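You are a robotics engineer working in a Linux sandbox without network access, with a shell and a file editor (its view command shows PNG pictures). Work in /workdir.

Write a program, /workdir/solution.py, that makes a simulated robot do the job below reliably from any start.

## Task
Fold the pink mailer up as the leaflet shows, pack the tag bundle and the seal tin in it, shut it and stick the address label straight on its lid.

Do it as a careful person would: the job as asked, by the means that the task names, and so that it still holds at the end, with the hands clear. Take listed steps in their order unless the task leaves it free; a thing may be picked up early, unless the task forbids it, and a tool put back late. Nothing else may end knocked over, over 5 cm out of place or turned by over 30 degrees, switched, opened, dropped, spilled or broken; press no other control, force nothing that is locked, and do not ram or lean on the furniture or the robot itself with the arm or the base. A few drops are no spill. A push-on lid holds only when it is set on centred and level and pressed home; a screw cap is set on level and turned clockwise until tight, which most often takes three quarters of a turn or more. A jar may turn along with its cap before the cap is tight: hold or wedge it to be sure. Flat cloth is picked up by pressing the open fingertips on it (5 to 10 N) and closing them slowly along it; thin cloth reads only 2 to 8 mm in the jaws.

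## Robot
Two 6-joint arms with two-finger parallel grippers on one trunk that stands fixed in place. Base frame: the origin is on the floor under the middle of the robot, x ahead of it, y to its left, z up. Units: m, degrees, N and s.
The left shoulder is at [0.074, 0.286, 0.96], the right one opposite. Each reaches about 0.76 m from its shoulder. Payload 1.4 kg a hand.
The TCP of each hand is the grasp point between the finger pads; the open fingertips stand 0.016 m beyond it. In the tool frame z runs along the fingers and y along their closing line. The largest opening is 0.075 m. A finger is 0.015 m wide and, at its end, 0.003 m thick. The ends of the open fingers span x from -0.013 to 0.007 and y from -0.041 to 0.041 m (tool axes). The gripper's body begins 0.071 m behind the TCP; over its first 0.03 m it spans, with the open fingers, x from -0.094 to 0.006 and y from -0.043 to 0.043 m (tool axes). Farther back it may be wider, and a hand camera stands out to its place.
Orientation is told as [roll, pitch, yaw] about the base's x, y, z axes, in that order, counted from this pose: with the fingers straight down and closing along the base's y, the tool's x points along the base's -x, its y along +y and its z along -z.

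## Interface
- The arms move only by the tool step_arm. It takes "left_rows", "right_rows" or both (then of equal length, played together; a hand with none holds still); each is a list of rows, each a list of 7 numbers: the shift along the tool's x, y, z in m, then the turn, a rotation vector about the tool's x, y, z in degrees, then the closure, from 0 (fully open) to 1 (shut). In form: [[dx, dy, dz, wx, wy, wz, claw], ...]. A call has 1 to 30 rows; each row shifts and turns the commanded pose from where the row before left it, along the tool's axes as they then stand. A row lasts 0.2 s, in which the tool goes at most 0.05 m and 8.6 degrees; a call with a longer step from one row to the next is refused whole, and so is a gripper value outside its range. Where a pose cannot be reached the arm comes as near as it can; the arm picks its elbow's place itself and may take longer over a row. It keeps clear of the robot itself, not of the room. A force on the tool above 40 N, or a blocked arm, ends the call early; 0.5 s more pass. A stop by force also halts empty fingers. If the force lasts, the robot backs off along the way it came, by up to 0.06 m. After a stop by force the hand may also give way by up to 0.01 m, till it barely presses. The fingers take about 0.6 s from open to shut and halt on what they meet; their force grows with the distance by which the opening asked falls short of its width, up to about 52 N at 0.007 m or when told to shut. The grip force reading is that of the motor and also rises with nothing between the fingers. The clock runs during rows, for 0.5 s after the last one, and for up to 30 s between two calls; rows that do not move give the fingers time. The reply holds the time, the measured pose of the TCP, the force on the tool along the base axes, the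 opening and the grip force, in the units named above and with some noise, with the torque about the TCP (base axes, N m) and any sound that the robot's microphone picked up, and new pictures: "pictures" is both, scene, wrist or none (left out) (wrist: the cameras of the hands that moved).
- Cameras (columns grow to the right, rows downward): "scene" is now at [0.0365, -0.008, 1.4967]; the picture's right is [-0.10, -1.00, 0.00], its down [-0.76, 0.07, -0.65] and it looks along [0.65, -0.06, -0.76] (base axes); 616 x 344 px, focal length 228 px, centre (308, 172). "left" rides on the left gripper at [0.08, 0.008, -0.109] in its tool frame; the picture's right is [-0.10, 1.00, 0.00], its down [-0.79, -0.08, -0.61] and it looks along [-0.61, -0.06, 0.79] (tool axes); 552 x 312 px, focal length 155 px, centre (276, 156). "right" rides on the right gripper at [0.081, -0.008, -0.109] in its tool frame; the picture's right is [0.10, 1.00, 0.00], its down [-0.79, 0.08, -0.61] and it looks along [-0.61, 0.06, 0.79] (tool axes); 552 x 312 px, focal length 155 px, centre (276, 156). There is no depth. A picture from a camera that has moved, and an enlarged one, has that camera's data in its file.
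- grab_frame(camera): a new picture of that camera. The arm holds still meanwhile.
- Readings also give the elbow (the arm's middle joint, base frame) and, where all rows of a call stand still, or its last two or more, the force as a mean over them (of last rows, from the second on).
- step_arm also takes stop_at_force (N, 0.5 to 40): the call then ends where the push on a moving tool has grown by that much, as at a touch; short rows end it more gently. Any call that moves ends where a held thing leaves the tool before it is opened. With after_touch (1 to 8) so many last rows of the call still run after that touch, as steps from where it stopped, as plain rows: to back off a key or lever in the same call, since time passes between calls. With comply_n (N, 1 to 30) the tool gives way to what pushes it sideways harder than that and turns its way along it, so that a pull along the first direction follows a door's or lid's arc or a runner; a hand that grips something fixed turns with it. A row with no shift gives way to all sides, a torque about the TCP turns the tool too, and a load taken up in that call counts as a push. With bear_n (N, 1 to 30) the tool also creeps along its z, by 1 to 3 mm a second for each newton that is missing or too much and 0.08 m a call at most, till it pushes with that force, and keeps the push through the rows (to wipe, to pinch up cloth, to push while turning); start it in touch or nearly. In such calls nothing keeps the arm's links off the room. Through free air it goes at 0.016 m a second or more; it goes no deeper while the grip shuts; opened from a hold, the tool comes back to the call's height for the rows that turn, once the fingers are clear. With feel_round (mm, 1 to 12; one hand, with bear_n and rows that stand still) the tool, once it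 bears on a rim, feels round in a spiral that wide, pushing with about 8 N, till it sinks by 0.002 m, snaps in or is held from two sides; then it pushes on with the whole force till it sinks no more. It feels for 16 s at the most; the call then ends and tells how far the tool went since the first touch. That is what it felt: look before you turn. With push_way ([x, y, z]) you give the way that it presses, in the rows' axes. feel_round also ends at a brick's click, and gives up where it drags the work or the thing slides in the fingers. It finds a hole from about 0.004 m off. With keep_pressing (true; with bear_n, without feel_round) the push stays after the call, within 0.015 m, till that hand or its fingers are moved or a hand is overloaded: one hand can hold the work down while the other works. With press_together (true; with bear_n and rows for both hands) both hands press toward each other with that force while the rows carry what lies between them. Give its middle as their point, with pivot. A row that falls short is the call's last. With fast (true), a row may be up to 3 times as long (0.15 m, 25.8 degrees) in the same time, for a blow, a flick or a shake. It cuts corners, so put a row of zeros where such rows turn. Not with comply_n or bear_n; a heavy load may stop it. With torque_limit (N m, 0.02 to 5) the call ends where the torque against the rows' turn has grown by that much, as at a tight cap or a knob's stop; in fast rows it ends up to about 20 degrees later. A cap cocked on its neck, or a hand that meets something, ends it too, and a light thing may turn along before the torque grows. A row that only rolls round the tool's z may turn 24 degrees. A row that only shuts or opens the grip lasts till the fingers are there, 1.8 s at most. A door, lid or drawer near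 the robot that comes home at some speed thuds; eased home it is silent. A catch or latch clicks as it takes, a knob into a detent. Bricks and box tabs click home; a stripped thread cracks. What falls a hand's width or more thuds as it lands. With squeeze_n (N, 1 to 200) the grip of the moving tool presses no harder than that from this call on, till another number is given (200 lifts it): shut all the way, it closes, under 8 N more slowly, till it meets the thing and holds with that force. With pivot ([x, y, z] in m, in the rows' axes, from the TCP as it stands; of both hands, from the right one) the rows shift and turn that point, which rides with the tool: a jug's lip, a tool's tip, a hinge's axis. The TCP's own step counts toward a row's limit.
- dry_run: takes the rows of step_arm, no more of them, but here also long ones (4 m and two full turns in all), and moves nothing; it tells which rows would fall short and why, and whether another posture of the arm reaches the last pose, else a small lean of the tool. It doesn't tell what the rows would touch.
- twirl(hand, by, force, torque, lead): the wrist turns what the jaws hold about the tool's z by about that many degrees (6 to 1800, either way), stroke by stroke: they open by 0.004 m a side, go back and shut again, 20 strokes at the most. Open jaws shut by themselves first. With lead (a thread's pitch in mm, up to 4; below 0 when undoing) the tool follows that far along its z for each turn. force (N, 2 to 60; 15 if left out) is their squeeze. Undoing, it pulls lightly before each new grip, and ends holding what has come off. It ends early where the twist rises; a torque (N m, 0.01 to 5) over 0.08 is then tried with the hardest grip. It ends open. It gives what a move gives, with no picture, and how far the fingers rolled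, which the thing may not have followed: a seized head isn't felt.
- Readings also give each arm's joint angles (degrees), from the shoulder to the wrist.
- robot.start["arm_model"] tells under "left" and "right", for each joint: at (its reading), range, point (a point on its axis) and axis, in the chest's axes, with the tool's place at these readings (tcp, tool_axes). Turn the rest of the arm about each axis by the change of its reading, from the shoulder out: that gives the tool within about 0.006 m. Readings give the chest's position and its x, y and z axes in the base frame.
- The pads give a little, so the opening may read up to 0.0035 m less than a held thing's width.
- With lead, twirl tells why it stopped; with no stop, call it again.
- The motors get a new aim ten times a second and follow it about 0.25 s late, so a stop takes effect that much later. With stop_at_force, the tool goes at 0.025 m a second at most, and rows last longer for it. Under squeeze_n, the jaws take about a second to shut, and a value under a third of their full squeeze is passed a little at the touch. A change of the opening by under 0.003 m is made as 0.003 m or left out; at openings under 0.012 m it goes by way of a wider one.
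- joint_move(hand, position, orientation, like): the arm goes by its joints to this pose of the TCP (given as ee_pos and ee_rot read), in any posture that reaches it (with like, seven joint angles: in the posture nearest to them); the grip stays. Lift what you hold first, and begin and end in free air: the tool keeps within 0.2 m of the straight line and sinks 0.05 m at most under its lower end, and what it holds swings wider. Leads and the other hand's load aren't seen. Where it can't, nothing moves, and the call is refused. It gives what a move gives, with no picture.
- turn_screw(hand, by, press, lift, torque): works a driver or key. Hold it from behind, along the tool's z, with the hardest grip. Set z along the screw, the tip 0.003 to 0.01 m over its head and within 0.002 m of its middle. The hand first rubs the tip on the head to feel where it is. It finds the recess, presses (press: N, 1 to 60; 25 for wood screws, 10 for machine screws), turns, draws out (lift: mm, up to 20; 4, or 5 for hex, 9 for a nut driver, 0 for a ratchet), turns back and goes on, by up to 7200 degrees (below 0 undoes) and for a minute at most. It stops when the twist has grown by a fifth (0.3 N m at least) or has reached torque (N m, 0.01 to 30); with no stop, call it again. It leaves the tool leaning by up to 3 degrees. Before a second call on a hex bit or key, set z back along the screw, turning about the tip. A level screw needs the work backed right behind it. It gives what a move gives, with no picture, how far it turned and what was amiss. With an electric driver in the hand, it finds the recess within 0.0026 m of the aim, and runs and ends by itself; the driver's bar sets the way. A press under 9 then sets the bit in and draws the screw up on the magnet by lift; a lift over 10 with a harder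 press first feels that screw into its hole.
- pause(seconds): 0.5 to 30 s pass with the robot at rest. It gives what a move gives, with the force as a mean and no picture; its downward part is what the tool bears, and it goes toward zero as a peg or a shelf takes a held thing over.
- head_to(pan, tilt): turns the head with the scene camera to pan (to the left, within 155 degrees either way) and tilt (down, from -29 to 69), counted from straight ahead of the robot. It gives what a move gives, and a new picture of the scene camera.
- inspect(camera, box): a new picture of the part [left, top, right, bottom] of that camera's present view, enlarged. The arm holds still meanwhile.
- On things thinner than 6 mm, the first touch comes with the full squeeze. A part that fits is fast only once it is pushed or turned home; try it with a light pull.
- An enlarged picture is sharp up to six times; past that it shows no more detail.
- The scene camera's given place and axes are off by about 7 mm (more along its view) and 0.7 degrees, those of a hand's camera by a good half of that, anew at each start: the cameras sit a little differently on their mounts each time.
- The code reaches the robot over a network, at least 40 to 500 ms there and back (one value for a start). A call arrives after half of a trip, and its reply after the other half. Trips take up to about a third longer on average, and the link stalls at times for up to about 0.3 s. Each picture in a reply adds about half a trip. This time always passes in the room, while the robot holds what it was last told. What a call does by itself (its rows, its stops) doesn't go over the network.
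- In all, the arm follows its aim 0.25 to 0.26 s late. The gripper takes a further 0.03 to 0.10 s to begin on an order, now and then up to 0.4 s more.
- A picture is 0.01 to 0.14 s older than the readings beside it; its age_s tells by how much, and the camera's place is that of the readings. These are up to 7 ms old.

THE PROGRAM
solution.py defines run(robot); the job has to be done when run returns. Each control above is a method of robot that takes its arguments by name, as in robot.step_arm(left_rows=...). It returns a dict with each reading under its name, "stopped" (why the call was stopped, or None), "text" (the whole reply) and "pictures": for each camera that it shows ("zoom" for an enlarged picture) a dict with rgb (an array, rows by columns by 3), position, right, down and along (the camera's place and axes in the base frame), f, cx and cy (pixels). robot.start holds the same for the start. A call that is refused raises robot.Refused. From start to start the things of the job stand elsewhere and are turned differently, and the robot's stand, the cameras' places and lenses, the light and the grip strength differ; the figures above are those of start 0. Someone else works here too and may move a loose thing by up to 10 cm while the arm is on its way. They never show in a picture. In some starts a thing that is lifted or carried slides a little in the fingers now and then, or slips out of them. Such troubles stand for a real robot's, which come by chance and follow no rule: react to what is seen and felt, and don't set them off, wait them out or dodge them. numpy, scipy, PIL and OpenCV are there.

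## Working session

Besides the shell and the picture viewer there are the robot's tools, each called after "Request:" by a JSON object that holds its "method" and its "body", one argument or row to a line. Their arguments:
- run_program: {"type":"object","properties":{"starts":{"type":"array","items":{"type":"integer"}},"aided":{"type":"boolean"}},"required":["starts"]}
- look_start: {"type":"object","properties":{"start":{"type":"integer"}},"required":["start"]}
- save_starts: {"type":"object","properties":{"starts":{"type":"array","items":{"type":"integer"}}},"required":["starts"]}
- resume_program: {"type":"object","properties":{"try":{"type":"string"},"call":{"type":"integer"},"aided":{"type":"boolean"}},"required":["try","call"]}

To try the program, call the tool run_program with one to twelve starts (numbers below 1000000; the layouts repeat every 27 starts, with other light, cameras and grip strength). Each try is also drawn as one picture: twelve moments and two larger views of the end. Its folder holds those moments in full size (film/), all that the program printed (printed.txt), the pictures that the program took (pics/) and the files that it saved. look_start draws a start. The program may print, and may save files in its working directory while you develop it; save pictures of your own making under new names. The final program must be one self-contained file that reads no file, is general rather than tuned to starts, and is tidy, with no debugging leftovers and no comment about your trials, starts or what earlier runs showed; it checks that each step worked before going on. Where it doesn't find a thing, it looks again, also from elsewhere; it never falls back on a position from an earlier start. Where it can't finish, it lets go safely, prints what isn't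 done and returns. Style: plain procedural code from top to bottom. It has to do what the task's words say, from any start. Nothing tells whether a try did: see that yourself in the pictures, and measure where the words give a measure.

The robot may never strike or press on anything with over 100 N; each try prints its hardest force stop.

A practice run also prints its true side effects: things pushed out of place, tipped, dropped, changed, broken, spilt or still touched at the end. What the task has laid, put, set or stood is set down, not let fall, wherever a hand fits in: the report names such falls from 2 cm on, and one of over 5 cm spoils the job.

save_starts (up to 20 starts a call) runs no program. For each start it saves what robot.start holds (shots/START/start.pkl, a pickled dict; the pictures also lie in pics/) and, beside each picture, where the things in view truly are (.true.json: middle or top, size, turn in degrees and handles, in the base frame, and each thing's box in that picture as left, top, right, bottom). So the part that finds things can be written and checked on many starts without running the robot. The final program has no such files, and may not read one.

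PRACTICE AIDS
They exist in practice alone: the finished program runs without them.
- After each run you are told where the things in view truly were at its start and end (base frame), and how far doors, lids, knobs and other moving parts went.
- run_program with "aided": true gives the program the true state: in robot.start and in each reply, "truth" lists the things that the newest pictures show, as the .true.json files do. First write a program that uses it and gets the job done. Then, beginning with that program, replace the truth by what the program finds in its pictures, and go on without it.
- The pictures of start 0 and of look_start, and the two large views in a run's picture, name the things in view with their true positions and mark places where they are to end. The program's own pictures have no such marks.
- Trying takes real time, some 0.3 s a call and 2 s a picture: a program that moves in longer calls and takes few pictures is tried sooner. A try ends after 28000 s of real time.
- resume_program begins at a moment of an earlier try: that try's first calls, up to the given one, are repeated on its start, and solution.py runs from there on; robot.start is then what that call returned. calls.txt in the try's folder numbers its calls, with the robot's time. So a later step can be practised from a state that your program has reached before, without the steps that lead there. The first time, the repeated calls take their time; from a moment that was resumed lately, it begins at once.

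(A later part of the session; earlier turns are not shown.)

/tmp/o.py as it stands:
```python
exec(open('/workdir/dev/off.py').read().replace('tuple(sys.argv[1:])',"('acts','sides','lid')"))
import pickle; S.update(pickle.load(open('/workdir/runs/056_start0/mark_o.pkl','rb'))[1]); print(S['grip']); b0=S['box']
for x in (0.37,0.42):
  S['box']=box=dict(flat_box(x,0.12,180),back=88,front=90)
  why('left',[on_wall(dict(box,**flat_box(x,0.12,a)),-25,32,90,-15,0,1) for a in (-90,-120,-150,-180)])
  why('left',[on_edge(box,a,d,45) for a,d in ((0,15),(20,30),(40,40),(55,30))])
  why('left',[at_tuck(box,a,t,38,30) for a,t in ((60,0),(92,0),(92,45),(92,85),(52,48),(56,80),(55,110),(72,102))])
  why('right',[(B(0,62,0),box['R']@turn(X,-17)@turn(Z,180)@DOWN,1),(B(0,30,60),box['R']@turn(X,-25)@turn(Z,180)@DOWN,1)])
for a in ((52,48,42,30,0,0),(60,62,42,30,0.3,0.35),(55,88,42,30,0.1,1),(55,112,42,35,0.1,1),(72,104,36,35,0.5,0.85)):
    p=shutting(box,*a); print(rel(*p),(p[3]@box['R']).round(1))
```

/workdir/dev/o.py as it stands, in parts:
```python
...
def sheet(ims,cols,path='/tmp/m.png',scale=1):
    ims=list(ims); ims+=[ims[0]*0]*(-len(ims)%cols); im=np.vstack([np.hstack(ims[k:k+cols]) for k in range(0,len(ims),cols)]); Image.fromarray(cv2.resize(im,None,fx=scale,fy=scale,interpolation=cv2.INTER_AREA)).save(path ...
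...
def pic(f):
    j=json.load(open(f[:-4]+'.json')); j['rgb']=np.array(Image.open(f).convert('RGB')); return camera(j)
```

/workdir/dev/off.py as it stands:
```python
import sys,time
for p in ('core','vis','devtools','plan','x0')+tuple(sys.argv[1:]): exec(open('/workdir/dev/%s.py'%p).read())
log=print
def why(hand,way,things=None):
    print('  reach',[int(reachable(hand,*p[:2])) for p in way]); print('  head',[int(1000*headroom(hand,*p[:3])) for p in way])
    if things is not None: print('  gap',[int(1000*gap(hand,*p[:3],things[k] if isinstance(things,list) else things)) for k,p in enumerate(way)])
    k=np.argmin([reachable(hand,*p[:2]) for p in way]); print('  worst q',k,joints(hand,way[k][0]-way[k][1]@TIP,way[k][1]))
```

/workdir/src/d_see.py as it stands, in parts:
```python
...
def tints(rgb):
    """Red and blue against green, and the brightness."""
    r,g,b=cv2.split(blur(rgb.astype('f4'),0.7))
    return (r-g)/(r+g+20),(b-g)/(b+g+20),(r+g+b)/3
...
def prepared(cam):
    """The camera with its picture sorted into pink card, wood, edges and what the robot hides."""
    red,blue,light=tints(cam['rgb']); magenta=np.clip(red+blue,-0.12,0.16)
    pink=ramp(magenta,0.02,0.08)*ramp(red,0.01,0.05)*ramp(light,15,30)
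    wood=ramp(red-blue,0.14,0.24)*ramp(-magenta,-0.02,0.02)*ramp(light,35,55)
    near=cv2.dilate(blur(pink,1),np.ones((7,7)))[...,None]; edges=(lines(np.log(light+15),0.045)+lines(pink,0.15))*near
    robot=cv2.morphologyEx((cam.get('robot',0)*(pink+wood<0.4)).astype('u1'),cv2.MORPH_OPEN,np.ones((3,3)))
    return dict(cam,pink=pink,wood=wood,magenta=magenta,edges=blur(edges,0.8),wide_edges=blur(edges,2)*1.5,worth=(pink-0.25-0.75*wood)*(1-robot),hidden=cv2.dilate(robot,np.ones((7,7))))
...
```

View /tmp/m.png

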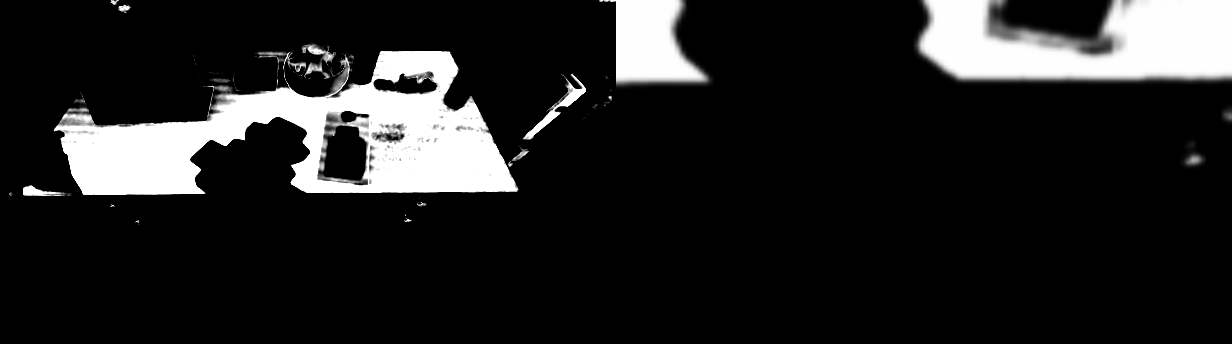

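```bash
cd /workdir; ls shots/4 shots/4/pics; python3 - <<'E'
exec(open('/workdir/dev/o.py').read())
cam=prepared(pic('runs/083_start4/pics/006_scene.png'))
sheet([np.dstack([cv2.resize((a*255).astype('u1'),(616,344))]*3) for a in (cam['pink'],cam['wood'])],2)
for k in range(29):
    c=prepared(pic(glob.glob('shots/%d/pics/*scene.png'%k)[0])); r,b,l=tints(c['rgb']); p=cv2.erode((c['pink']>0.9).astype('u1'),np.ones((5,5)))>0
    w=(r-b>0.25)&(l>60)
    print(k,'wood r %.3f b %.3f mag %.3f l %d'%(np.median(r[w]),np.median(b[w]),np.median((r+b)[w]),np.median(l[w])),'| pink r %.3f b %.3f mag %.3f l %d'%(np.median(r[p]),np.median(b[p]),np.median((r+b)[p]),np.median(l[p])))
E
```

```text
shots/4:
pics
start.pkl

shots/4/pics:
000_left.json
000_left.png
000_left.true.json
000_right.json
000_right.png
000_right.true.json
000_scene.json
000_scene.png
000_scene.true.json
0 wood r 0.141 b -0.218 mag -0.076 l 107 | pink r 0.122 b 0.052 mag 0.175 l 153
1 wood r 0.154 b -0.236 mag -0.082 l 114 | pink r 0.125 b 0.015 mag 0.140 l 166
2 wood r 0.155 b -0.259 mag -0.098 l 114 | pink r 0.110 b 0.009 mag 0.120 l 174
3 wood r 0.152 b -0.224 mag -0.069 l 119 | pink r 0.077 b 0.021 mag 0.095 l 65
4 wood r 0.169 b -0.217 mag -0.050 l 104 | pink r 0.135 b 0.030 mag 0.167 l 156
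5 wood r 0.170 b -0.265 mag -0.096 l 86 | pink r 0.153 b -0.001 mag 0.153 l 125
6 wood r 0.159 b -0.252 mag -0.092 l 120 | pink r 0.124 b 0.004 mag 0.129 l 179
7 wood r 0.175 b -0.259 mag -0.085 l 104 | pink r 0.173 b -0.002 mag 0.172 l 139
8 wood r 0.197 b -0.262 mag -0.067 l 98 | pink r 0.167 b 0.011 mag 0.178 l 149
9 wood r 0.156 b -0.240 mag -0.082 l 108 | pink r 0.135 b 0.020 mag 0.155 l 159
10 wood r 0.183 b -0.267 mag -0.084 l 91 | pink r 0.158 b 0.017 mag 0.174 l 144
11 wood r 0.152 b -0.238 mag -0.086 l 100 | pink r 0.129 b 0.024 mag 0.153 l 157
12 wood r 0.153 b -0.241 mag -0.087 l 104 | pink r 0.120 b 0.035 mag 0.155 l 161
13 wood r 0.144 b -0.205 mag -0.062 l 108 | pink r 0.141 b 0.061 mag 0.202 l 149
14 wood r 0.158 b -0.255 mag -0.095 l 111 | pink r 0.137 b 0.005 mag 0.142 l 152
15 wood r 0.196 b -0.276 mag -0.078 l 102 | pink r 0.178 b -0.022 mag 0.155 l 139
16 wood r 0.187 b -0.259 mag -0.074 l 106 | pink r 0.170 b -0.004 mag 0.166 l 151
17 wood r 0.166 b -0.272 mag -0.104 l 103 | pink r 0.177 b -0.023 mag 0.152 l 125
18 wood r 0.153 b -0.265 mag -0.112 l 106 | pink r 0.164 b -0.004 mag 0.161 l 125
19 wood r 0.127 b -0.218 mag -0.088 l 135 | pink r 0.073 b 0.022 mag 0.095 l 219
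20 wood r 0.147 b -0.240 mag -0.093 l 88 | pink r 0.149 b 0.030 mag 0.178 l 114
21 wood r 0.133 b -0.200 mag -0.068 l 101 | pink r 0.092 b 0.059 mag 0.152 l 171
22 wood r 0.177 b -0.264 mag -0.089 l 97 | pink r 0.164 b 0.010 mag 0.173 l 138
23 wood r 0.158 b -0.243 mag -0.085 l 98 | pink r 0.133 b 0.018 mag 0.152 l 138
24 wood r 0.181 b -0.271 mag -0.092 l 93 | pink r 0.148 b 0.002 mag 0.151 l 147
25 wood r 0.191 b -0.260 mag -0.070 l 122 | pink r 0.158 b 0.001 mag 0.159 l 178
26 wood r 0.144 b -0.245 mag -0.101 l 122 | pink r 0.112 b 0.009 mag 0.120 l 178
27 wood r 0.172 b -0.246 mag -0.073 l 90 | pink r 0.088 b 0.021 mag 0.104 l 62
28 wood r 0.160 b -0.277 mag -0.116 l 120 | pink r 0.139 b -0.027 mag 0.112 l 157
```

View /tmp/m.png

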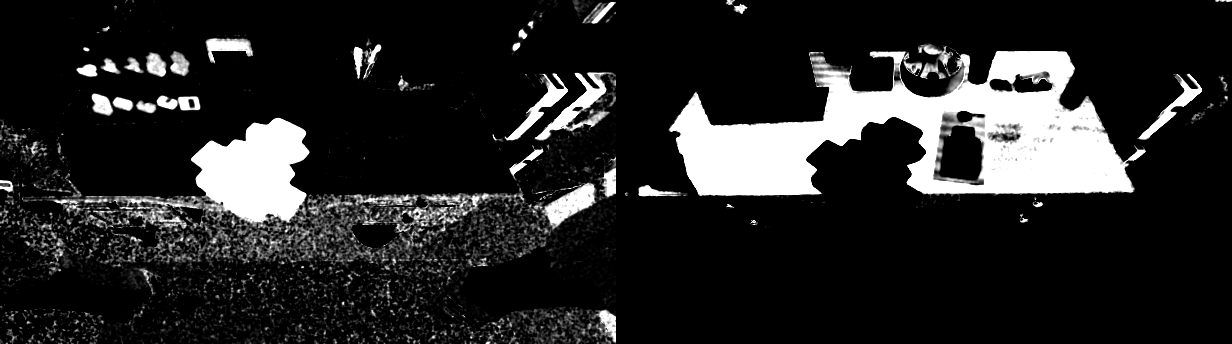

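```bash
cd /workdir && wc -l src/* && cat src/a_base.py src/b_arm.py src/c_box.py
```

```text
    37 src/a_base.py
   134 src/b_arm.py
    82 src/c_box.py
   117 src/d_see.py
    81 src/e_plan.py
    50 src/f_cal.py
   108 src/g_room.py
   180 src/h_acts.py
   266 src/i_fold.py
   109 src/j_pack.py
    75 src/k_shut.py
    78 src/l_label.py
     8 src/m_run.py
  1325 total
"""Fold the pink mailer, pack it, shut it and label it.

The mailer is modelled as hinged panels. After every step the model is fitted
to a picture of the head camera, and the step is repeated if it did not work.

Lengths are in m and angles in degrees. Places on the mailer are in mm, in the
axes of the flat blank: x to its right, y from the front wall to the lid.
A stance is (fingertip, tool axes, closure) and may add the force to push with.
"""
import re
import cv2
import numpy as np
from scipy.ndimage import distance_transform_edt,map_coordinates
from scipy.optimize import least_squares
from scipy.spatial.distance import cdist
from scipy.spatial.transform import Rotation
X,Y,Z=np.eye(3)
DESK=0.750
# All that is known of the robot, the mailer and the room.
S={}
#= Geometry
def turn(axis,degrees):
    angle=np.radians(degrees); x,y,z=axis; cross=np.array([[0,-z,y],[z,0,-x],[-y,x,0.]])
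    return np.eye(3)+np.sin(angle)*cross+(1-np.cos(angle))*cross@cross
def rotation(vector): return Rotation.from_rotvec(np.radians(vector)).as_matrix()
def rotation_vector(R): return Rotation.from_matrix(R).as_rotvec(degrees=True)
def heading(R): return np.degrees(np.arctan2(R[1,0],R[0,0]))
def wrapped(angle,period=360): return (angle+period/2)%period-period/2
def unit(vector): return np.asarray(vector,float)/np.linalg.norm(vector)
def ramp(value,low,high): return np.clip((value-low)/(high-low),0,1)
def between(a,b,share):
    """The pose that lies this share of the way from pose a to pose b."""
    return a[0]+share*(b[0]-a[0]),a[1]@rotation(share*rotation_vector(a[1].T@b[1]))
def sample(image,uv): return map_coordinates(image,[uv[...,1],uv[...,0]],order=1,cval=0.)
def thick(points,radius=0.):
    """Points as balls: rows of x, y, z and radius."""
    return np.concatenate([points,np.broadcast_to(radius,points.shape[:-1])[...,None]],-1)
#= The arms
HANDS=('left','right')
OTHER={'left':'right','right':'left'}
SIDE={'left':1,'right':-1}
DOWN=np.diag([-1.,1,-1])
AHEAD=np.array([[0.,0,1],[0,1,0],[-1,0,0]])
TIP=np.array([0,0,0.016])
WRIST_TO_TCP=np.array([0.0441,0,0.1663])
LOW=np.array([-140,-85,-86,-87,-87,-117.])
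HIGH=np.array([140,115,83,87,87,117.])
# How far friction keeps each joint behind its aim, and its stiffness in N m a degree.
FRICTION=np.array([0.22,0.6,0.42,0.28,0.42,0.42])
STIFFNESS=np.radians([80,80,80,10,10,10.])
# An arm's flaws: six joint offsets, three sags, the first joint's play, the camera's mount.
USUAL_FLAWS=np.r_[np.zeros(6),0.15,0.4,0,-0.2,np.zeros(6)]
FLAW_SPREAD=np.r_[0.8,1.5,1.5,2,2,2.5,0.15,0.3,0.4,0.06,[0.003]*3,[0.35]*3]
def shoulder(hand): return np.array([0.06,0.3*SIDE[hand],0.96])
def links(hand,q):
    """Elbow, wrist, the wrist's last joint and the tool axes at these joint angles."""
    upper,fore,pitch=np.radians(np.cumsum(q[1:4])); swing=turn(Z,q[0])
    elbow=np.array([0.02+0.264*np.sin(upper),0,0.264*np.cos(upper)])
    wrist=elbow+[0.245*np.cos(fore)+0.06*np.sin(fore),0,0.06*np.cos(fore)-0.245*np.sin(fore)]
    centre=wrist+[0.074*np.cos(pitch),0,-0.074*np.sin(pitch)]
    R=swing@turn(Y,np.degrees(pitch))@turn(Z,q[4])@turn(X,q[5])@AHEAD
    return *(shoulder(hand)+swing@point for point in (elbow,wrist,centre)),R
def tip_pose(hand,q):
    *_,centre,R=links(hand,q)
    return centre+R@(WRIST_TO_TCP+TIP),R
def solve(hand,tip,R):
    """Joint angles for one or many poses, and how far the elbow is stretched (1 is straight)."""
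    d=tip-R@(WRIST_TO_TCP+TIP)-shoulder(hand); swing=np.arctan2(d[...,1],d[...,0]); c,s=np.cos(swing)[...,None],np.sin(swing)[...,None]
    out,across=c*R[...,0,:]+s*R[...,1,:],c*R[...,1,:]-s*R[...,0,:]
    pitch=(np.arctan2(-R[...,2,2],out[...,2])+1.6)%(2*np.pi)-1.6; yaw=np.arcsin(np.clip(across[...,2],-1,1)); roll=np.arctan2(across[...,0],across[...,1])
    far=np.hypot(d[...,0],d[...,1])-0.02-0.074*np.cos(pitch); high=d[...,2]+0.074*np.sin(pitch); fore=np.hypot(0.245,0.06)
    stretch=(far**2+high**2-0.264**2-fore**2)/(2*0.264*fore); bend=np.arccos(np.clip(stretch,-1,1))
    upper=np.arctan2(far,high)-np.arctan2(fore*np.sin(bend),0.264+fore*np.cos(bend)); elbow=bend-np.arctan2(0.245,0.06)
    return np.degrees(np.stack([swing,upper,elbow,pitch-upper-elbow,yaw,roll],-1)),stretch
def joints(hand,tip,R): return solve(hand,tip,R)[0]
def reachable(hand,tip,R):
    """Degrees left to the nearest limit of the arm; negative where it cannot reach."""
    q,stretch=solve(hand,tip,R)
    return np.minimum(np.minimum(q-LOW,HIGH-q).min(-1),(0.96-stretch)*100)
def jacobian(hand,q):
    """The fingertip's shift for each radian of each joint."""
    return np.array([tip_pose(hand,q+step)[0]-tip_pose(hand,q)[0] for step in 0.01*np.eye(6)]).T/np.radians(0.01)
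def true_joints(hand,q,flaws,sense):
    """Where the joints truly are when they read q, after moving in this sense."""
    elbow,wrist,centre,R=links(hand,q); swing=turn(Z,q[0]); body=centre+0.065*R[:,2]
    at_wrist=9.81*(0.8*centre+0.7*body-1.5*wrist)@swing[:,0]; at_elbow=at_wrist+9.81*2*(wrist-elbow)@swing[:,0]
    at_yaw=-6.9*(body-centre)@np.cross(Z,swing@turn(Y,q[1:4].sum())@Z)
    return q+flaws[:6]+[flaws[9]*sense[0],0,*flaws[6:9]*[at_elbow,at_wrist,at_yaw],0]
def reading(hand):
    R=Rotation.from_euler('xyz',S['reply'][hand+'_ee_rot'],degrees=True).as_matrix()@DOWN
    return S['reply'][hand+'_ee_pos']+R@TIP,R
def where(hand):
    arm=S[hand]
    return tip_pose(hand,true_joints(hand,joints(hand,*reading(hand)),arm['flaws'],arm['sense']))
def wanted(hand,tip,R):
    """The joint readings at which the fingertip truly has this pose."""
    arm=S[hand]; q=target=joints(hand,tip,R)
    for _ in range(2): q=q+target-true_joints(hand,q,arm['flaws'],arm['sense'])
    return q
def take_stock(hand):
    """Plan on from where the hand is."""
    S[hand].update(told=reading(hand),q=joints(hand,*reading(hand)),goal=where(hand),push=np.zeros(3))
def begin(robot):
    S.update(robot=robot,reply=robot.start,heard='',locked=set(),packed=set(),goods={},room=NOTHING)
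    for hand in HANDS:
        S[hand]=dict(claw=0.,sense=np.zeros(6),bias=np.zeros(6),flaws=USUAL_FLAWS,grip=None,load=None); take_stock(hand)
def aim(hand,q,claw):
    """The command that brings the soft joints to q, against friction and the wanted push."""
    arm=S[hand]
    if arm['push'].any():
        J=jacobian(hand,q); give=arm['push']@J/STIFFNESS; q=q+give*min(1,0.045/np.linalg.norm(J@np.radians(give)))
    arm.update(sense=np.clip(arm['sense']+(q-arm['q'])/0.25,-1,1),q=q,claw=claw)
    return *tip_pose(hand,np.clip(q+arm['bias']+FRICTION*arm['sense'],LOW-0.8,HIGH+0.8)),claw
def row(a,b,claw):
    shift=(b[0]-b[1]@TIP-a[0]+a[1]@TIP)@a[1]
    return [*map(float,shift),*map(float,rotation_vector(a[1].T@b[1])),float(claw)]
def row_count(a,b):
    whole=row(a,b,0)
    return 1+int(max(np.linalg.norm(whole[:3])/0.046,np.linalg.norm(whole[3:6])/8.5))
def play(aims,hold=0,**options):
    """Send the hands' aims in calls of up to 30 rows, and rest on the last for hold rows."""
    total=max(map(len,aims.values()))+hold; done=0
    while done<total:
        rows={hand:[] for hand in aims}; owners=[]
        for k in range(done,total):
            goals={hand:line[min(k,len(line)-1)] for hand,line in aims.items()}; count=max(row_count(S[hand]['told'],goal) for hand,goal in goals.items())
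            if owners and len(owners)+count>30: break
            for hand,goal in goals.items():
                poses=[between(S[hand]['told'],goal,share) for share in np.linspace(0,1,count+1)]
                rows[hand]+=[row(a,b,goal[2]) for a,b in zip(poses,poses[1:])]; S[hand]['told']=goal[:2]
            owners+=[k]*count
        try: reply=S['reply']=S['robot'].step_arm(**{hand+'_rows':rows[hand] for hand in rows},**options); done=owners[-1]+1
        except S['robot'].Refused as refusal: reply=dict(text='',stopped=str(refusal))
        S['heard']+=' '.join(re.findall('heard: .*',reply['text']))
        if 'left the tool' in str(reply['stopped']):
            # Card that slides off a finger ends the call and resets both hands' aims.
            for hand in HANDS: aims.setdefault(hand,[(*S[hand]['told'],S[hand]['claw'])]); S[hand]['told']=reading(hand)
            at=re.search(r'row (\d+)',reply['stopped']); done=min(owners[min(int(at[1]),len(owners))-1] if at else done,total-1)
        elif reply['stopped'] or 'out of reach' in reply['text']:
            log('STOP',[line for line in reply['text'].split('\n') if 'reach' in line])
            for hand in HANDS: take_stock(hand)
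            raise RuntimeError('the arms were stopped: %s'%(reply['stopped'] or 'out of reach'))
def move(ways,step=0.025,swing=6,hold=0,by_joints=False,**options):
    """Take each hand through a stance or a list of them; None keeps a part as it is."""
    ways={hand:way if isinstance(way,list) else [way] for hand,way in ways.items()}; aims={hand:[] for hand in ways}
    for k in range(max(map(len,ways.values()))):
        legs={}
        for hand,way in ways.items():
            arm=S[hand]; stance=way[min(k,len(way)-1)]; tip,R,claw=(old if new is None else new for old,new in zip((*arm['goal'],arm['claw']),stance))
            legs[hand]=(arm['goal'],(tip,R),claw,stance[3] if len(stance)>3 else np.zeros(3))
            log_if(reachable(hand,tip,R)<0 or headroom(hand,tip,R,claw)<0.002,'!! reach',hand,tip,reachable(hand,tip,R),headroom(hand,tip,R,claw))
        count=int(np.ceil(max(max(np.linalg.norm(b[0]-a[0])/step,np.linalg.norm(rotation_vector(a[1].T@b[1]))/swing,1) for a,b,*_ in legs.values())))
        for hand,(a,b,claw,push) in legs.items():
            arm=S[hand]; first,last,old_push=arm['q'],wanted(hand,*b),arm['push']; parts=max(count,int(np.abs(last-first).max()/swing)*by_joints)
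            for share in np.arange(1,parts+1)/parts:
                arm['push']=old_push+share*(push-old_push)
                aims[hand].append(aim(hand,first+share*(last-first) if by_joints else wanted(hand,*between(a,b,share)),claw))
            arm['goal']=b
    play(aims,hold,**options)
def settle(hand,tries=1):
    """In free air, take out what the joints still fall short."""
    arm=S[hand]
    for _ in range(tries):
        if np.linalg.norm(where(hand)[0]-arm['goal'][0])<0.001: break
        q=wanted(hand,*arm['goal']); error=q-joints(hand,*reading(hand)); clear=np.abs(error)>0.12
        arm['bias']=np.clip(arm['bias']+np.where(clear&(error*arm['sense']<0),0.6,1)*error,-3,3); arm['q']=q-2*error*clear
        play({hand:[aim(hand,q,arm['claw'])]})
def lag(hand): return S[hand]['goal'][0]-where(hand)[0]
def opening(hand): return S['reply'][hand+'_finger_gap']
def closure(width): return float(np.clip(1-width/0.075,0,1))
def wait(seconds): S['reply']=S['robot'].pause(seconds=seconds)
#= The mailer
CARD=0.0015
def mirrored(half): return half+[(-x,y) for x,y in half[::-1]]
def panel(parent,hinge,axis,outline):
    return dict(parent=parent,hinge=np.array([*hinge,0])/1000,axis=np.array([*axis,0.]),outline=np.c_[outline,np.zeros(len(outline))]/1000)
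def blank():
    """The mailer's panels, each with the panel and the crease that it hangs on."""
    front=[(83.5,-56),(83.5,-113.3),(11.2,-113.3),(8.6,-107.2),(4.2,-103.9)]
    tuck=[(73.3,223.4),(73.3,255),(71.6,263),(66.8,270.6),(60,275.5),(51.5,277.3)]
    ear=np.array([(83.5,58.5),(135.3,58.5),(135.3,96.3),(110.5,110.7),(83.5,112.2)])
    outer=np.array([(85.8,-56.8),(143.8,-56.8),(143.8,56.8),(85.8,56.8)])
    rim=np.array([(143.8,-54),(148.6,-53.5),(148.6,53.5),(143.8,54)])
    inner=np.array([(148.6,-53.5),(205.3,-50.7),(205.3,50.7),(148.6,53.5)])
    wing=np.array([(78,115),(93,121.3),(102.5,128.5),(113,140.5),(127.4,163),(127.4,202),(78,219.8)])
    panels={'base':panel(None,(0,0),(1,0),mirrored([(85.8,-56),(85.8,56)]))}
    panels['front']=panel('base',(0,-56),(-1,0),mirrored(front))
    panels['back']=panel('base',(0,56),(1,0),mirrored([(83.5,56),(83.5,113.8)]))
    panels['lid']=panel('back',(0,113.8),(1,0),mirrored([(78,113.8),(78,223.4)]))
    panels['tuck']=panel('lid',(0,223.4),(1,0),mirrored(tuck))
    for side,s in (('right',1),('left',-1)):
        panels[side+' front ear']=panel('front',(s*83.5,0),(0,-s),ear*[s,-1])
        panels[side+' back ear']=panel('back',(s*83.5,0),(0,-s),ear*[s,1])
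        panels[side+' wall']=panel('base',(s*85.8,0),(0,-s),outer*[s,1])
        panels[side+' rim']=panel(side+' wall',(s*143.8,0),(0,-s),rim*[s,1])
        panels[side+' lining']=panel(side+' rim',(s*148.6,0),(0,-s),inner*[s,1])
        panels[side+' wing']=panel('lid',(s*78,0),(0,-s),wing*[s,1])
    return panels
PANELS=blank()
NAMES=list(PANELS)
CREASES=NAMES[1:]
def layout():
    """Which panel lies at each square millimetre of the flat blank, or -1."""
    index=np.full((600,600),-1,'i2')
    for k,P in enumerate(PANELS.values()): cv2.fillPoly(index,[np.round(P['outline'][:,:2]*1000+300).astype('i4')],k)
    return index
LAYOUT=layout()
def panel_at(points):
    cell=np.clip(points[...,:2]*1000+300.5,0,599).astype(int)
    return LAYOUT[cell[...,1],cell[...,0]]
def borders(step):
    """Points along all panels' borders: panel, place, outward direction, panel beyond."""
    rows=[]
    for k,P in enumerate(PANELS.values()):
        corners=P['outline']; following=np.roll(corners,-1,0); sense=np.sign(np.cross(corners,following)[:,2].sum())
        for a,b in zip(corners,following):
            count=round(np.linalg.norm(b-a)/step); outward=sense*np.cross(unit(b-a),Z)
            rows+=[(k,*(a+(b-a)*(j+0.5)/count),*outward) for j in range(count)]
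    rows=np.array(rows); owner,points,outward=rows[:,0].astype(int),rows[:,1:4],rows[:,4:]; beyond=panel_at(points+0.0012*outward)
    return owner,points,outward,np.where(beyond==owner,-1,beyond)
OWNER,BORDER,OUTWARD,BEYOND=borders(0.006)
def panel_points(k):
    grid=np.array([(x,y,0) for x in np.arange(-0.2,0.21,0.016) for y in np.arange(-0.104,0.28,0.016)])
    return np.r_[PANELS[NAMES[k]]['outline'],BORDER[OWNER==k][::2],grid[panel_at(grid)==k]]
POINTS={name:panel_points(k) for k,name in enumerate(NAMES)}
def lying_at(x,y,yaw): return dict(p=np.array([x,y,DESK+CARD/2]),R=turn(Z,yaw))
def frames(box):
    """Each panel's rotation and shift from the flat blank to where it is in this state."""
    placed={'base':(box['R'],box['p'])}
    for name in CREASES:
        P=PANELS[name]; R,p=placed[P['parent']]; fold=turn(P['axis'],box[name])
        placed[name]=(R@fold,p+R@(P['hinge']-fold@P['hinge']))
    return placed
def spot(box,name,x,y,z=0):
    R,p=frames(box)[name]
    return R@np.array([x,y,z])/1000+p
def card(box,names=NAMES):
    placed=frames(box)
    return thick(np.concatenate([np.zeros((0,3))]+[POINTS[n]@placed[n][0].T+placed[n][1] for n in names]),CARD/2)
def branch(name):
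    """A panel and all that hang on it."""
    return [name]+[m for n in CREASES if PANELS[n]['parent']==name for m in branch(n)]
def side_parts(hand): return [hand+part for part in (' wall',' rim',' lining',' front ear',' back ear')]
def all_but(*names): return [n for n in NAMES if n not in names]
def raised(points): return points[points[:,2]>DESK+0.004]
def tipped(box,tilt,about=0.056,**angles):
    """The mailer with its front lifted by tilt, about the line y = about of its base."""
    R=box['R']@turn(X,-tilt)
    return dict(box,R=R,p=box['p']+(box['R']-R)@[0,about,0],**angles)
def tilt_of(box): return -np.degrees(np.arcsin(box['R'][2,1]))
def level(box):
    flat=tipped(box,-tilt_of(box))
    return dict(flat,**lying_at(*flat['p'][:2],heading(box['R'])))
```

```bash
cd /workdir && cat src/d_see.py src/e_plan.py
```

```text
#= Fitting the mailer to a picture
def camera(picture):
    axes=Rotation.from_matrix(np.array([picture['right'],picture['down'],picture['along']]).T).as_matrix()
    return dict(p=np.array(picture['position'],float),R=axes,f=picture['f'],centre=np.array([picture['cx'],picture['cy']])-0.5,rgb=picture['rgb'])
def shifted(cam,change,about):
    """The camera moved by change[:3] and turned by change[3:] about a point."""
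    R=rotation(change[3:6])
    return dict(cam,R=R@cam['R'],p=about+R@(cam['p']-about)+change[:3])
def project(cam,points):
    local=(points-cam['p'])@cam['R']
    return cam['centre']+cam['f']*local[...,:2]/np.maximum(local[...,2:],1e-3)
def blur(image,sigma): return cv2.GaussianBlur(image,(0,0),sigma)
def tints(rgb):
    """Red and blue against green, and the brightness."""
    r,g,b=cv2.split(blur(rgb.astype('f4'),0.7))
    return (r-g)/(r+g+20),(b-g)/(b+g+20),(r+g+b)/3
def lines(image,floor):
    """Edges as doubled-angle vectors, so that both flanks of a thin line add up."""
    dy,dx=np.gradient(image)
    return np.dstack([dx*dx-dy*dy,2*dx*dy])/(dx*dx+dy*dy+floor**2)[...,None]
def prepared(cam):
    """The camera with its picture sorted into pink card, wood, edges and what the robot hides."""
    red,blue,light=tints(cam['rgb']); magenta=np.clip(red+blue,-0.12,0.16)
    pink=ramp(magenta,0.02,0.08)*ramp(red,0.01,0.05)*ramp(light,15,30)
    wood=ramp(red-blue,0.14,0.24)*ramp(-magenta,-0.02,0.02)*ramp(light,35,55)
    near=cv2.dilate(blur(pink,1),np.ones((7,7)))[...,None]; edges=(lines(np.log(light+15),0.045)+lines(pink,0.15))*near
    robot=cv2.morphologyEx((cam.get('robot',0)*(pink+wood<0.4)).astype('u1'),cv2.MORPH_OPEN,np.ones((3,3)))
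    return dict(cam,pink=pink,wood=wood,magenta=magenta,edges=blur(edges,0.8),wide_edges=blur(edges,2)*1.5,worth=(pink-0.25-0.75*wood)*(1-robot),hidden=cv2.dilate(robot,np.ones((7,7))))
def silhouette(placed,cam,shrink=1):
    mask=np.zeros(np.array(cam['rgb'].shape[:2])//shrink,'u1')
    for name,(R,p) in placed.items():
        corners=PANELS[name]['outline']@R.T+p
        if ((corners-cam['p'])@cam['R'][:,2]).min()>0.01: cv2.fillPoly(mask,[np.round(((project(cam,corners)+0.5)/shrink-0.5)*16).astype('i4')],1,shift=4)
    return mask
def border_points(box,cam):
    """The panels' rotations and shifts, and their borders on the faces toward the camera."""
    R,p=map(np.array,zip(*frames(box).values())); facing=R[:,:,2]*np.sign(np.sum(R[:,:,2]*(cam['p']-p),1))[:,None]
    return R,p,np.einsum('nij,nj->ni',R[OWNER],BORDER)+(p+facing*CARD/2)[OWNER]
def visible_borders(box,cam):
    """The border points that show as edges: indices, pixels, outward normals, length in pixels."""
    R,p,points=border_points(box,cam); eye=np.einsum('kji,kj->ki',R,cam['p']-p)[:,None]; rays=(points-cam['p'])@R
    share=-eye[...,2]/(rays[...,2]+1e-9); hidden=((share>0)&(share<0.9985)&(panel_at(eye+share[...,None]*rays)==np.arange(len(R))[:,None])).any(0)
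    uv=project(cam,points); outward=np.einsum('nij,nj->ni',R[OWNER],OUTWARD)
    along=project(cam,points+0.001*np.cross(R[OWNER,:,2],outward))-uv; length=np.linalg.norm(along,axis=1)+1e-9
    normal=along[:,::-1]*[1,-1]/length[:,None]; normal*=np.sign(np.sum(normal*(project(cam,points+0.001*outward)-uv),1))[:,None]
    smooth=(BEYOND>=0)&(np.sum(R[OWNER,:,2]*R[BEYOND,:,2],1)>0.9); height,width=cam['pink'].shape
    inside=(uv>4).all(1)&(uv<[width-5,height-5]).all(1)&((points-cam['p'])@cam['R'][:,2]>0.03)
    i=np.flatnonzero(inside&~hidden&~smooth); i=i[cam['hidden'][tuple(uv[i,::-1].astype(int).T)]==0]
    return i,uv[i],normal[i],length[i]*np.where(BEYOND[i]<0,6,3)
def edge_strength(edges,uv,normal):
    pixel=np.round(uv).astype(int); found=edges[np.clip(pixel[...,1],0,len(edges)-1),np.clip(pixel[...,0],0,edges.shape[1]-1)]
    return found[...,0]*(normal[...,0]**2-normal[...,1]**2)+found[...,1]*2*normal[...,0]*normal[...,1]
def likeness(box,cam):
    """How well a state of the mailer explains the picture's pink area and edges."""
    _,uv,normal,length=visible_borders(box,cam); cell=tuple((uv[:,::-1]/2).astype(int).T)
    # Borders that fall on one another share the edge that they lie on.
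    crowd=np.zeros(np.array(cam['pink'].shape)//2,'f4'); np.add.at(crowd,cell,length); length=length/np.maximum(1,blur(crowd,1.6)[cell]*2)
    return length@(np.minimum(edge_strength(cam['wide_edges'],uv,normal),0.7)-0.22)+0.12*cv2.sumElems(silhouette(frames(box),cam)*cam['worth'])[0]
def matches(box,cam,reach,inner):
    """For each visible border point, the nearest edge of the picture across it."""
    i,uv,normal,_=visible_borders(box,cam); mask=silhouette(frames(box),cam).astype('f4'); steps=np.arange(-reach-4,reach+4.1,0.5)
    outline=(sample(mask,uv+2.5*normal)<0.1)&(sample(mask,uv+5*normal)<0.1)&(sample(mask,uv-2.5*normal)>0.9)
    path=uv[:,None]+steps[:,None]*normal[:,None]; magenta,pink,wood=(sample(cam[k],path) for k in ('magenta','pink','wood'))
    drop=(magenta[:,6:-10]-magenta[:,10:-6])/0.15*pink[:,2:-14]*(1-pink[:,14:-2])*(0.5*inner+wood[:,14:-2])
    strength=np.where(outline[:,None],drop,0.6*inner*edge_strength(cam['edges'],path[:,8:-8],normal[:,None]))
    steps=steps[8:-8]; peak=np.argmax(strength*(1-0.4*(steps/reach)**2),1); weight=np.maximum(strength,0)**2*(np.abs(steps-steps[peak,None])<1.6)
    offset=weight@steps/(weight.sum(1)+1e-9); good=strength.max(1)>0.25
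    return dict(i=i[good],uv=(uv+offset[:,None]*normal)[good],normal=normal[good],weight=np.where(outline,1,0.4)[good],tried=int((outline|inner).sum()))
def fit(make,x,spread,reaches,inner=False):
    """Refine the numbers x, from which make() builds a mailer and a camera, on the edges."""
    x=np.array(x,float); spread=np.array(spread,float); first=x.copy(); identity=np.eye(len(x))
    def errors(x,found):
        box,cam=make(x)
        return np.sum((project(cam,border_points(box,cam)[2][found['i']])-found['uv'])*found['normal'],1)
    for reach in reaches:
        found=matches(*make(x),reach,inner); error=errors(x,found); change=np.zeros(len(x))
        slopes=np.array([(errors(x+0.01*step,found)-error)/0.01 for step in np.diag(spread)]).T
        for scale in np.maximum(reach/np.array([2,4,8]),[1.2,1,0.8]):
            weight=found['weight']/(1+((error+slopes@change)/scale)**2)**2/max(scale,1.5)**2; certainty=slopes.T@(slopes*weight[:,None])+identity
            change=-np.linalg.solve(certainty,slopes.T@(weight*error)+(x-first)/spread)
        x=x+change*spread
    agreeing=int(np.sum(np.abs(error+slopes@change)<1.5))
    return x,dict(agreeing=agreeing,share=agreeing/max(found['tried'],1),doubt=np.sqrt(np.diag(np.linalg.inv(certainty)))*spread)
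def slid(box,x,y,yaw): return dict(box,p=box['p']+[x,y,0],R=turn(Z,yaw)@box['R'])
def best_places(box,cam,reach,yaws):
    """For each turn of the mailer, the shift within reach at which its silhouette fits best."""
    worth=cv2.resize(cam['worth'],None,fx=0.25,fy=0.25,interpolation=cv2.INTER_AREA); middle=box['p']+0.03*Z
    per_metre=(project(cam,middle+0.01*np.array([X,Y]))-project(cam,middle))/0.01/4; pad=int(reach*np.abs(per_metre).max())+1
    padded=np.pad(worth,pad); shifts=np.dstack(np.meshgrid(*[np.arange(-pad,pad+1)]*2))@np.linalg.inv(per_metre); far=np.linalg.norm(shifts,axis=2)>reach; found=[]
    for yaw in yaws:
        mask=silhouette(frames(slid(box,0,0,yaw)),cam,4).astype('f4'); score=cv2.matchTemplate(padded,mask,cv2.TM_CCORR)-1e6*far
        found.append((score.max(),slid(box,*shifts.reshape(-1,2)[score.argmax()],yaw)))
    return [state for _,state in sorted(found,key=lambda f:-f[0])]
def scanned(box,cam,name,angles,merit,onward=None):
    """The best angle for one crease; the onward crease may bend back to make up for it."""
    states=[dict(box,**{name:angle}) for angle in [box[name],*angles]]
    if onward: states+=[dict(box,**{name:box[name]+step,onward:box[onward]-share*step}) for step in (-30,-24,-18,-12,-6,6,12,18) for share in (0.7,1,1.3)]
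    return max(states,key=merit)
def refined(box,cam,spreads,reaches):
    def make(x): return dict(tipped(slid(box,*x[:3]),x[3]),**dict(zip(CREASES,x[4:]))),cam
    x,quality=fit(make,[0,0,0,0]+[box[n] for n in CREASES],spreads,reaches,True)
    return make(x)[0],quality
def estimate(guesses,cam,moved,tilt=0.01):
    """The state of the mailer in a picture. The creases that were moved may have any angle."""
    guess=guesses[0]; free=sorted((n for n in CREASES if n not in S['locked'] and (n in moved or guess[n] or not n.endswith(('rim','lining')))),key=lambda n:n not in moved)
    spreads=[0.02,0.02,5,tilt]+[6 if n in moved else 3 if n in free else 0.01 for n in CREASES]; onward={'back':'lid','lid':'tuck'}; results=[]
    def merit(box): return likeness(box,cam)-sum((0.1 if n in moved else 0.3 if guess[n] else 0.6)*abs(box[n]-guess[n])+max(0,-box[n]-3) for n in free)
    def improved(box,names,step):
        for name in names:
            angles=np.arange(-12,126,step) if name in moved else box[name]+step*np.array([-4,-3,-2,-1,1,2,3,4])
            box=scanned(box,cam,name,angles,merit,onward.get(name) if box[name]>10 else None)
        box=max([box]+best_places(box,cam,0.02,(-6,-3,0,3,6))[:2],key=merit)
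        return refined(box,cam,spreads,(8,5,3))
    rough=[improved(box,[n for n in free if n in moved or guess[n]>12],6) for box in guesses+best_places(guess,cam,0.04,range(-18,19,3))[:1]]
    box,quality=max(rough,key=lambda option:merit(option[0]))
    for step in (6,3): box,quality=improved(box,free,step)
    return dict(box,**{n:0 for n in free if abs(box[n])<7}),quality
#= Keeping clear
# The hand in tool axes from the fingertip: a wedge of fingers, a block, and balls behind it.
FINGER=np.array([(x,3+0.3*d,-d) for d in (0,15,35,60,85) for x in (6,0.5-0.49*d,-5-0.98*d)])/1000
BODY=np.array([(x,y,-d) for x in (6,-27,-60,-94) for y in (-43,0,43) for d in (87,117)])/1000
BALLS=np.array([(-44,0,-130),(-44,0,-160),(85,0,-133),(50,0,-150),(15,0,-155),(-44,0,-182)])/1000
RADII=np.array([33,36,25,16,18]+[40]*8)/1000
WEDGE=np.array([(1,0,0,6),(-1,0,0.98,5),(0,1,0.3,3),(0,-1,0.3,3),(0,0,1,0),(0,0,-1,87)])/[1,1,1,1000]
CORNERS=np.array([(x,y,0) for x in (-5,6) for y in (-3,3)])/1000
NOTHING=np.zeros((0,4))
def carried(points,tip,R): return tip[...,None,:]+points@np.swapaxes(R,-1,-2)
def arm_balls(hand,tip,R):
    q=np.radians(joints(hand,tip,R)); upper,_,pitch=np.moveaxis(np.cumsum(q[...,1:4],-1),-1,0)[...,None]
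    out=np.stack([np.cos(q[...,0]),np.sin(q[...,0]),0*q[...,0]],-1); near=carried(BALLS,tip,R); centre=near[...,-1,:]
    elbow=shoulder(hand)+out*(0.02+0.264*np.sin(upper))+Z*0.264*np.cos(upper); wrist=centre-0.074*(out*np.cos(pitch)-Z*np.sin(pitch))
    motor=centre+0.045*(out*np.sin(pitch)+Z*np.cos(pitch))
    return thick(np.concatenate([near,motor[...,None,:],np.linspace(wrist,elbow,6,axis=-2)],-2),RADII)
def shape(hand,tip,R,claw):
    finger=FINGER+[0,0.0375*(1-claw),0]
    return np.concatenate([thick(carried(np.r_[finger,finger*[1,-1,1],BODY],tip,R)),arm_balls(hand,tip,R)],-2)
def gap(hand,tip,R,claw,things,fingers=True):
    """The distance from the hand and forearm, in one or many poses, to the nearest thing."""
    x,y,z=np.moveaxis((things[:,:3]-tip[...,None,:])@R*1000,-1,0); y=np.abs(y); beside=y-37.5*(1-claw)
    near=np.max([x-6,-94-x,y-43,z+87,-117-z],0)
    if fingers: near=np.minimum(near,np.max([x-6,(0.98*z-5-x)/1.4,-beside,(beside-3+0.3*z)/1.04,z,-z-87],0))
    balls=arm_balls(hand,tip,R); apart=cdist(balls[...,:3].reshape(-1,3),things[:,:3]).reshape(*balls.shape[:-1],-1)
    return (np.minimum(near/1000,(apart-RADII[:,None]).min(-2))-things[:,3]).min(-1,initial=1)
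def headroom(hand,tip,R,claw):
    """The distance to the robot's own mounting plate, and of all but the fingertips to the desk."""
    balls=shape(hand,tip,R,claw); x,_,z,radius=np.moveaxis(balls,-1,0); at_tip=np.linalg.norm(balls[...,:3]-tip[...,None,:],axis=-1)<0.065
    ahead,above=x-0.164,np.abs(z-0.825)-0.05; plate=np.hypot(np.maximum(ahead,0),np.maximum(above,0))+np.minimum(np.maximum(ahead,above),0)-radius
    return np.minimum((z-radius+at_tip).min(-1)-DESK+0.012*(tip[...,2]<DESK),plate.min(-1))
def thinned(things): return things[np.unique(np.round(things/0.012),axis=0,return_index=True)[1]]
def sweep(hand,stances): return np.concatenate([shape(hand,*s[:3]) for s in stances])+[0,0,0,0.008]
def around(hand):
    """The other hand and the things on the desk."""
    other=OTHER[hand]
    return np.r_[sweep(other,[(*S[other]['goal'],S[other]['claw'])]),S['room']]
def shortfall(value,wish): return np.maximum(0,1-value/wish)**2*10
def trouble(hand,tip,R,claw,things,wish=0.02):
    """What a stance costs: nothing if it is well within reach and clear of all."""
    return shortfall(reachable(hand,tip,R),12)+3*shortfall(headroom(hand,tip,R,claw),0.02)+shortfall(gap(hand,tip,R,claw,things),wish)
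def worst(hand,stances,things,wish=0.02):
    tips,axes,claws=map(np.array,zip(*[s[:3] for s in stances]))
    return max(trouble(hand,tips[claws==c],axes[claws==c],c,things,wish).max() for c in set(claws))
def cheapest(options): return min(options,key=lambda option:option[0],default=(np.inf,None))
def affordable(option,what,limit=25):
    log(what,'cost %.1f'%option[0])
    if option[0]>limit: raise RuntimeError('found no room to '+what)
    return option[1]
def leanings(tilts,rolls):
    """Tool axes that lean from straight down by these angles, to all sides and rolled all round."""
    sides=[(tilt,side) for tilt in tilts for side in np.linspace(0,360,max(1,round(tilt*0.45)),endpoint=False)]
    return np.array([rotation(tilt*turn(Z,side)[:,0])@turn(Z,roll)@DOWN for tilt,side in sides for roll in np.arange(rolls)*360/rolls])
STANCES=leanings((0,13,26,39,52,65,75),18)
def route(hand,tip,R,claw,margin):
    """Stances that lead by the joints, clear of the mailer and all else, to this one."""
    things=np.r_[card(S['box']),around(hand)]; first,last=joints(hand,*S[hand]['goal']),joints(hand,tip,R); chance=np.random.default_rng(0)
    def room(q):
        pose=tip_pose(hand,q)
        return min(gap(hand,*pose,claw,things),headroom(hand,*pose,claw),pose[0][2]-DESK)
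    def free(a,b,least):
        steps=np.linspace(a,b,int(np.abs((b-a)*[1,1,1,0.5,0.4,0.25]).max()/2.5)+3)[1:-1]
        return all(room(q)>least for q in chance.permutation(steps))
    least=min(margin,room(first),room(last))
    if free(first,last,least-0.004): return [(tip,R,claw)]
    for k in range(500):
        scatter=0.6+k/200; shares=([0.5],[0.1,0.9])[k%2]
        stops=[np.clip(first+share*(last-first)+scatter*chance.normal([0,-8,-8,10,0,0],[12,10,12,15,12,10]),LOW+3,HIGH-3) for share in shares]; way=[first,*stops,last]
        if all(room(q)>least and reachable(hand,*tip_pose(hand,q))>2 for q in stops) and all(free(a,b,least-0.004-k*2e-5) for a,b in zip(way,way[1:])):
            return [(*tip_pose(hand,q),claw) for q in stops]+[(tip,R,claw)]
    raise RuntimeError('found no free way for the %s hand'%hand)
def go(hand,way,**options): move({hand:way},**options)
def travel(hand,stance,margin=0.025): go(hand,route(hand,*stance[:3],margin),by_joints=True)
def drawn_back(stance,distance): return stance[0]-distance*stance[1][:,2],*stance[1:3]
def lifted_by(stance,height,claw=None): return stance[0]+height*Z,stance[1],claw or stance[2]
def back_off(hand,distance=0.045):
    stance=(*S[hand]['goal'],None); go(hand,[stance,drawn_back(stance,distance)])
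def parked(hand): return np.array([0.27,0.48*SIDE[hand],1.0]),turn(Z,25*SIDE[hand])@turn(Y,-10)@DOWN,1
def park(*hands):
    for hand in hands or HANDS:
        if np.linalg.norm(S[hand]['goal'][0]-parked(hand)[0])>0.001: travel(hand,parked(hand))
```

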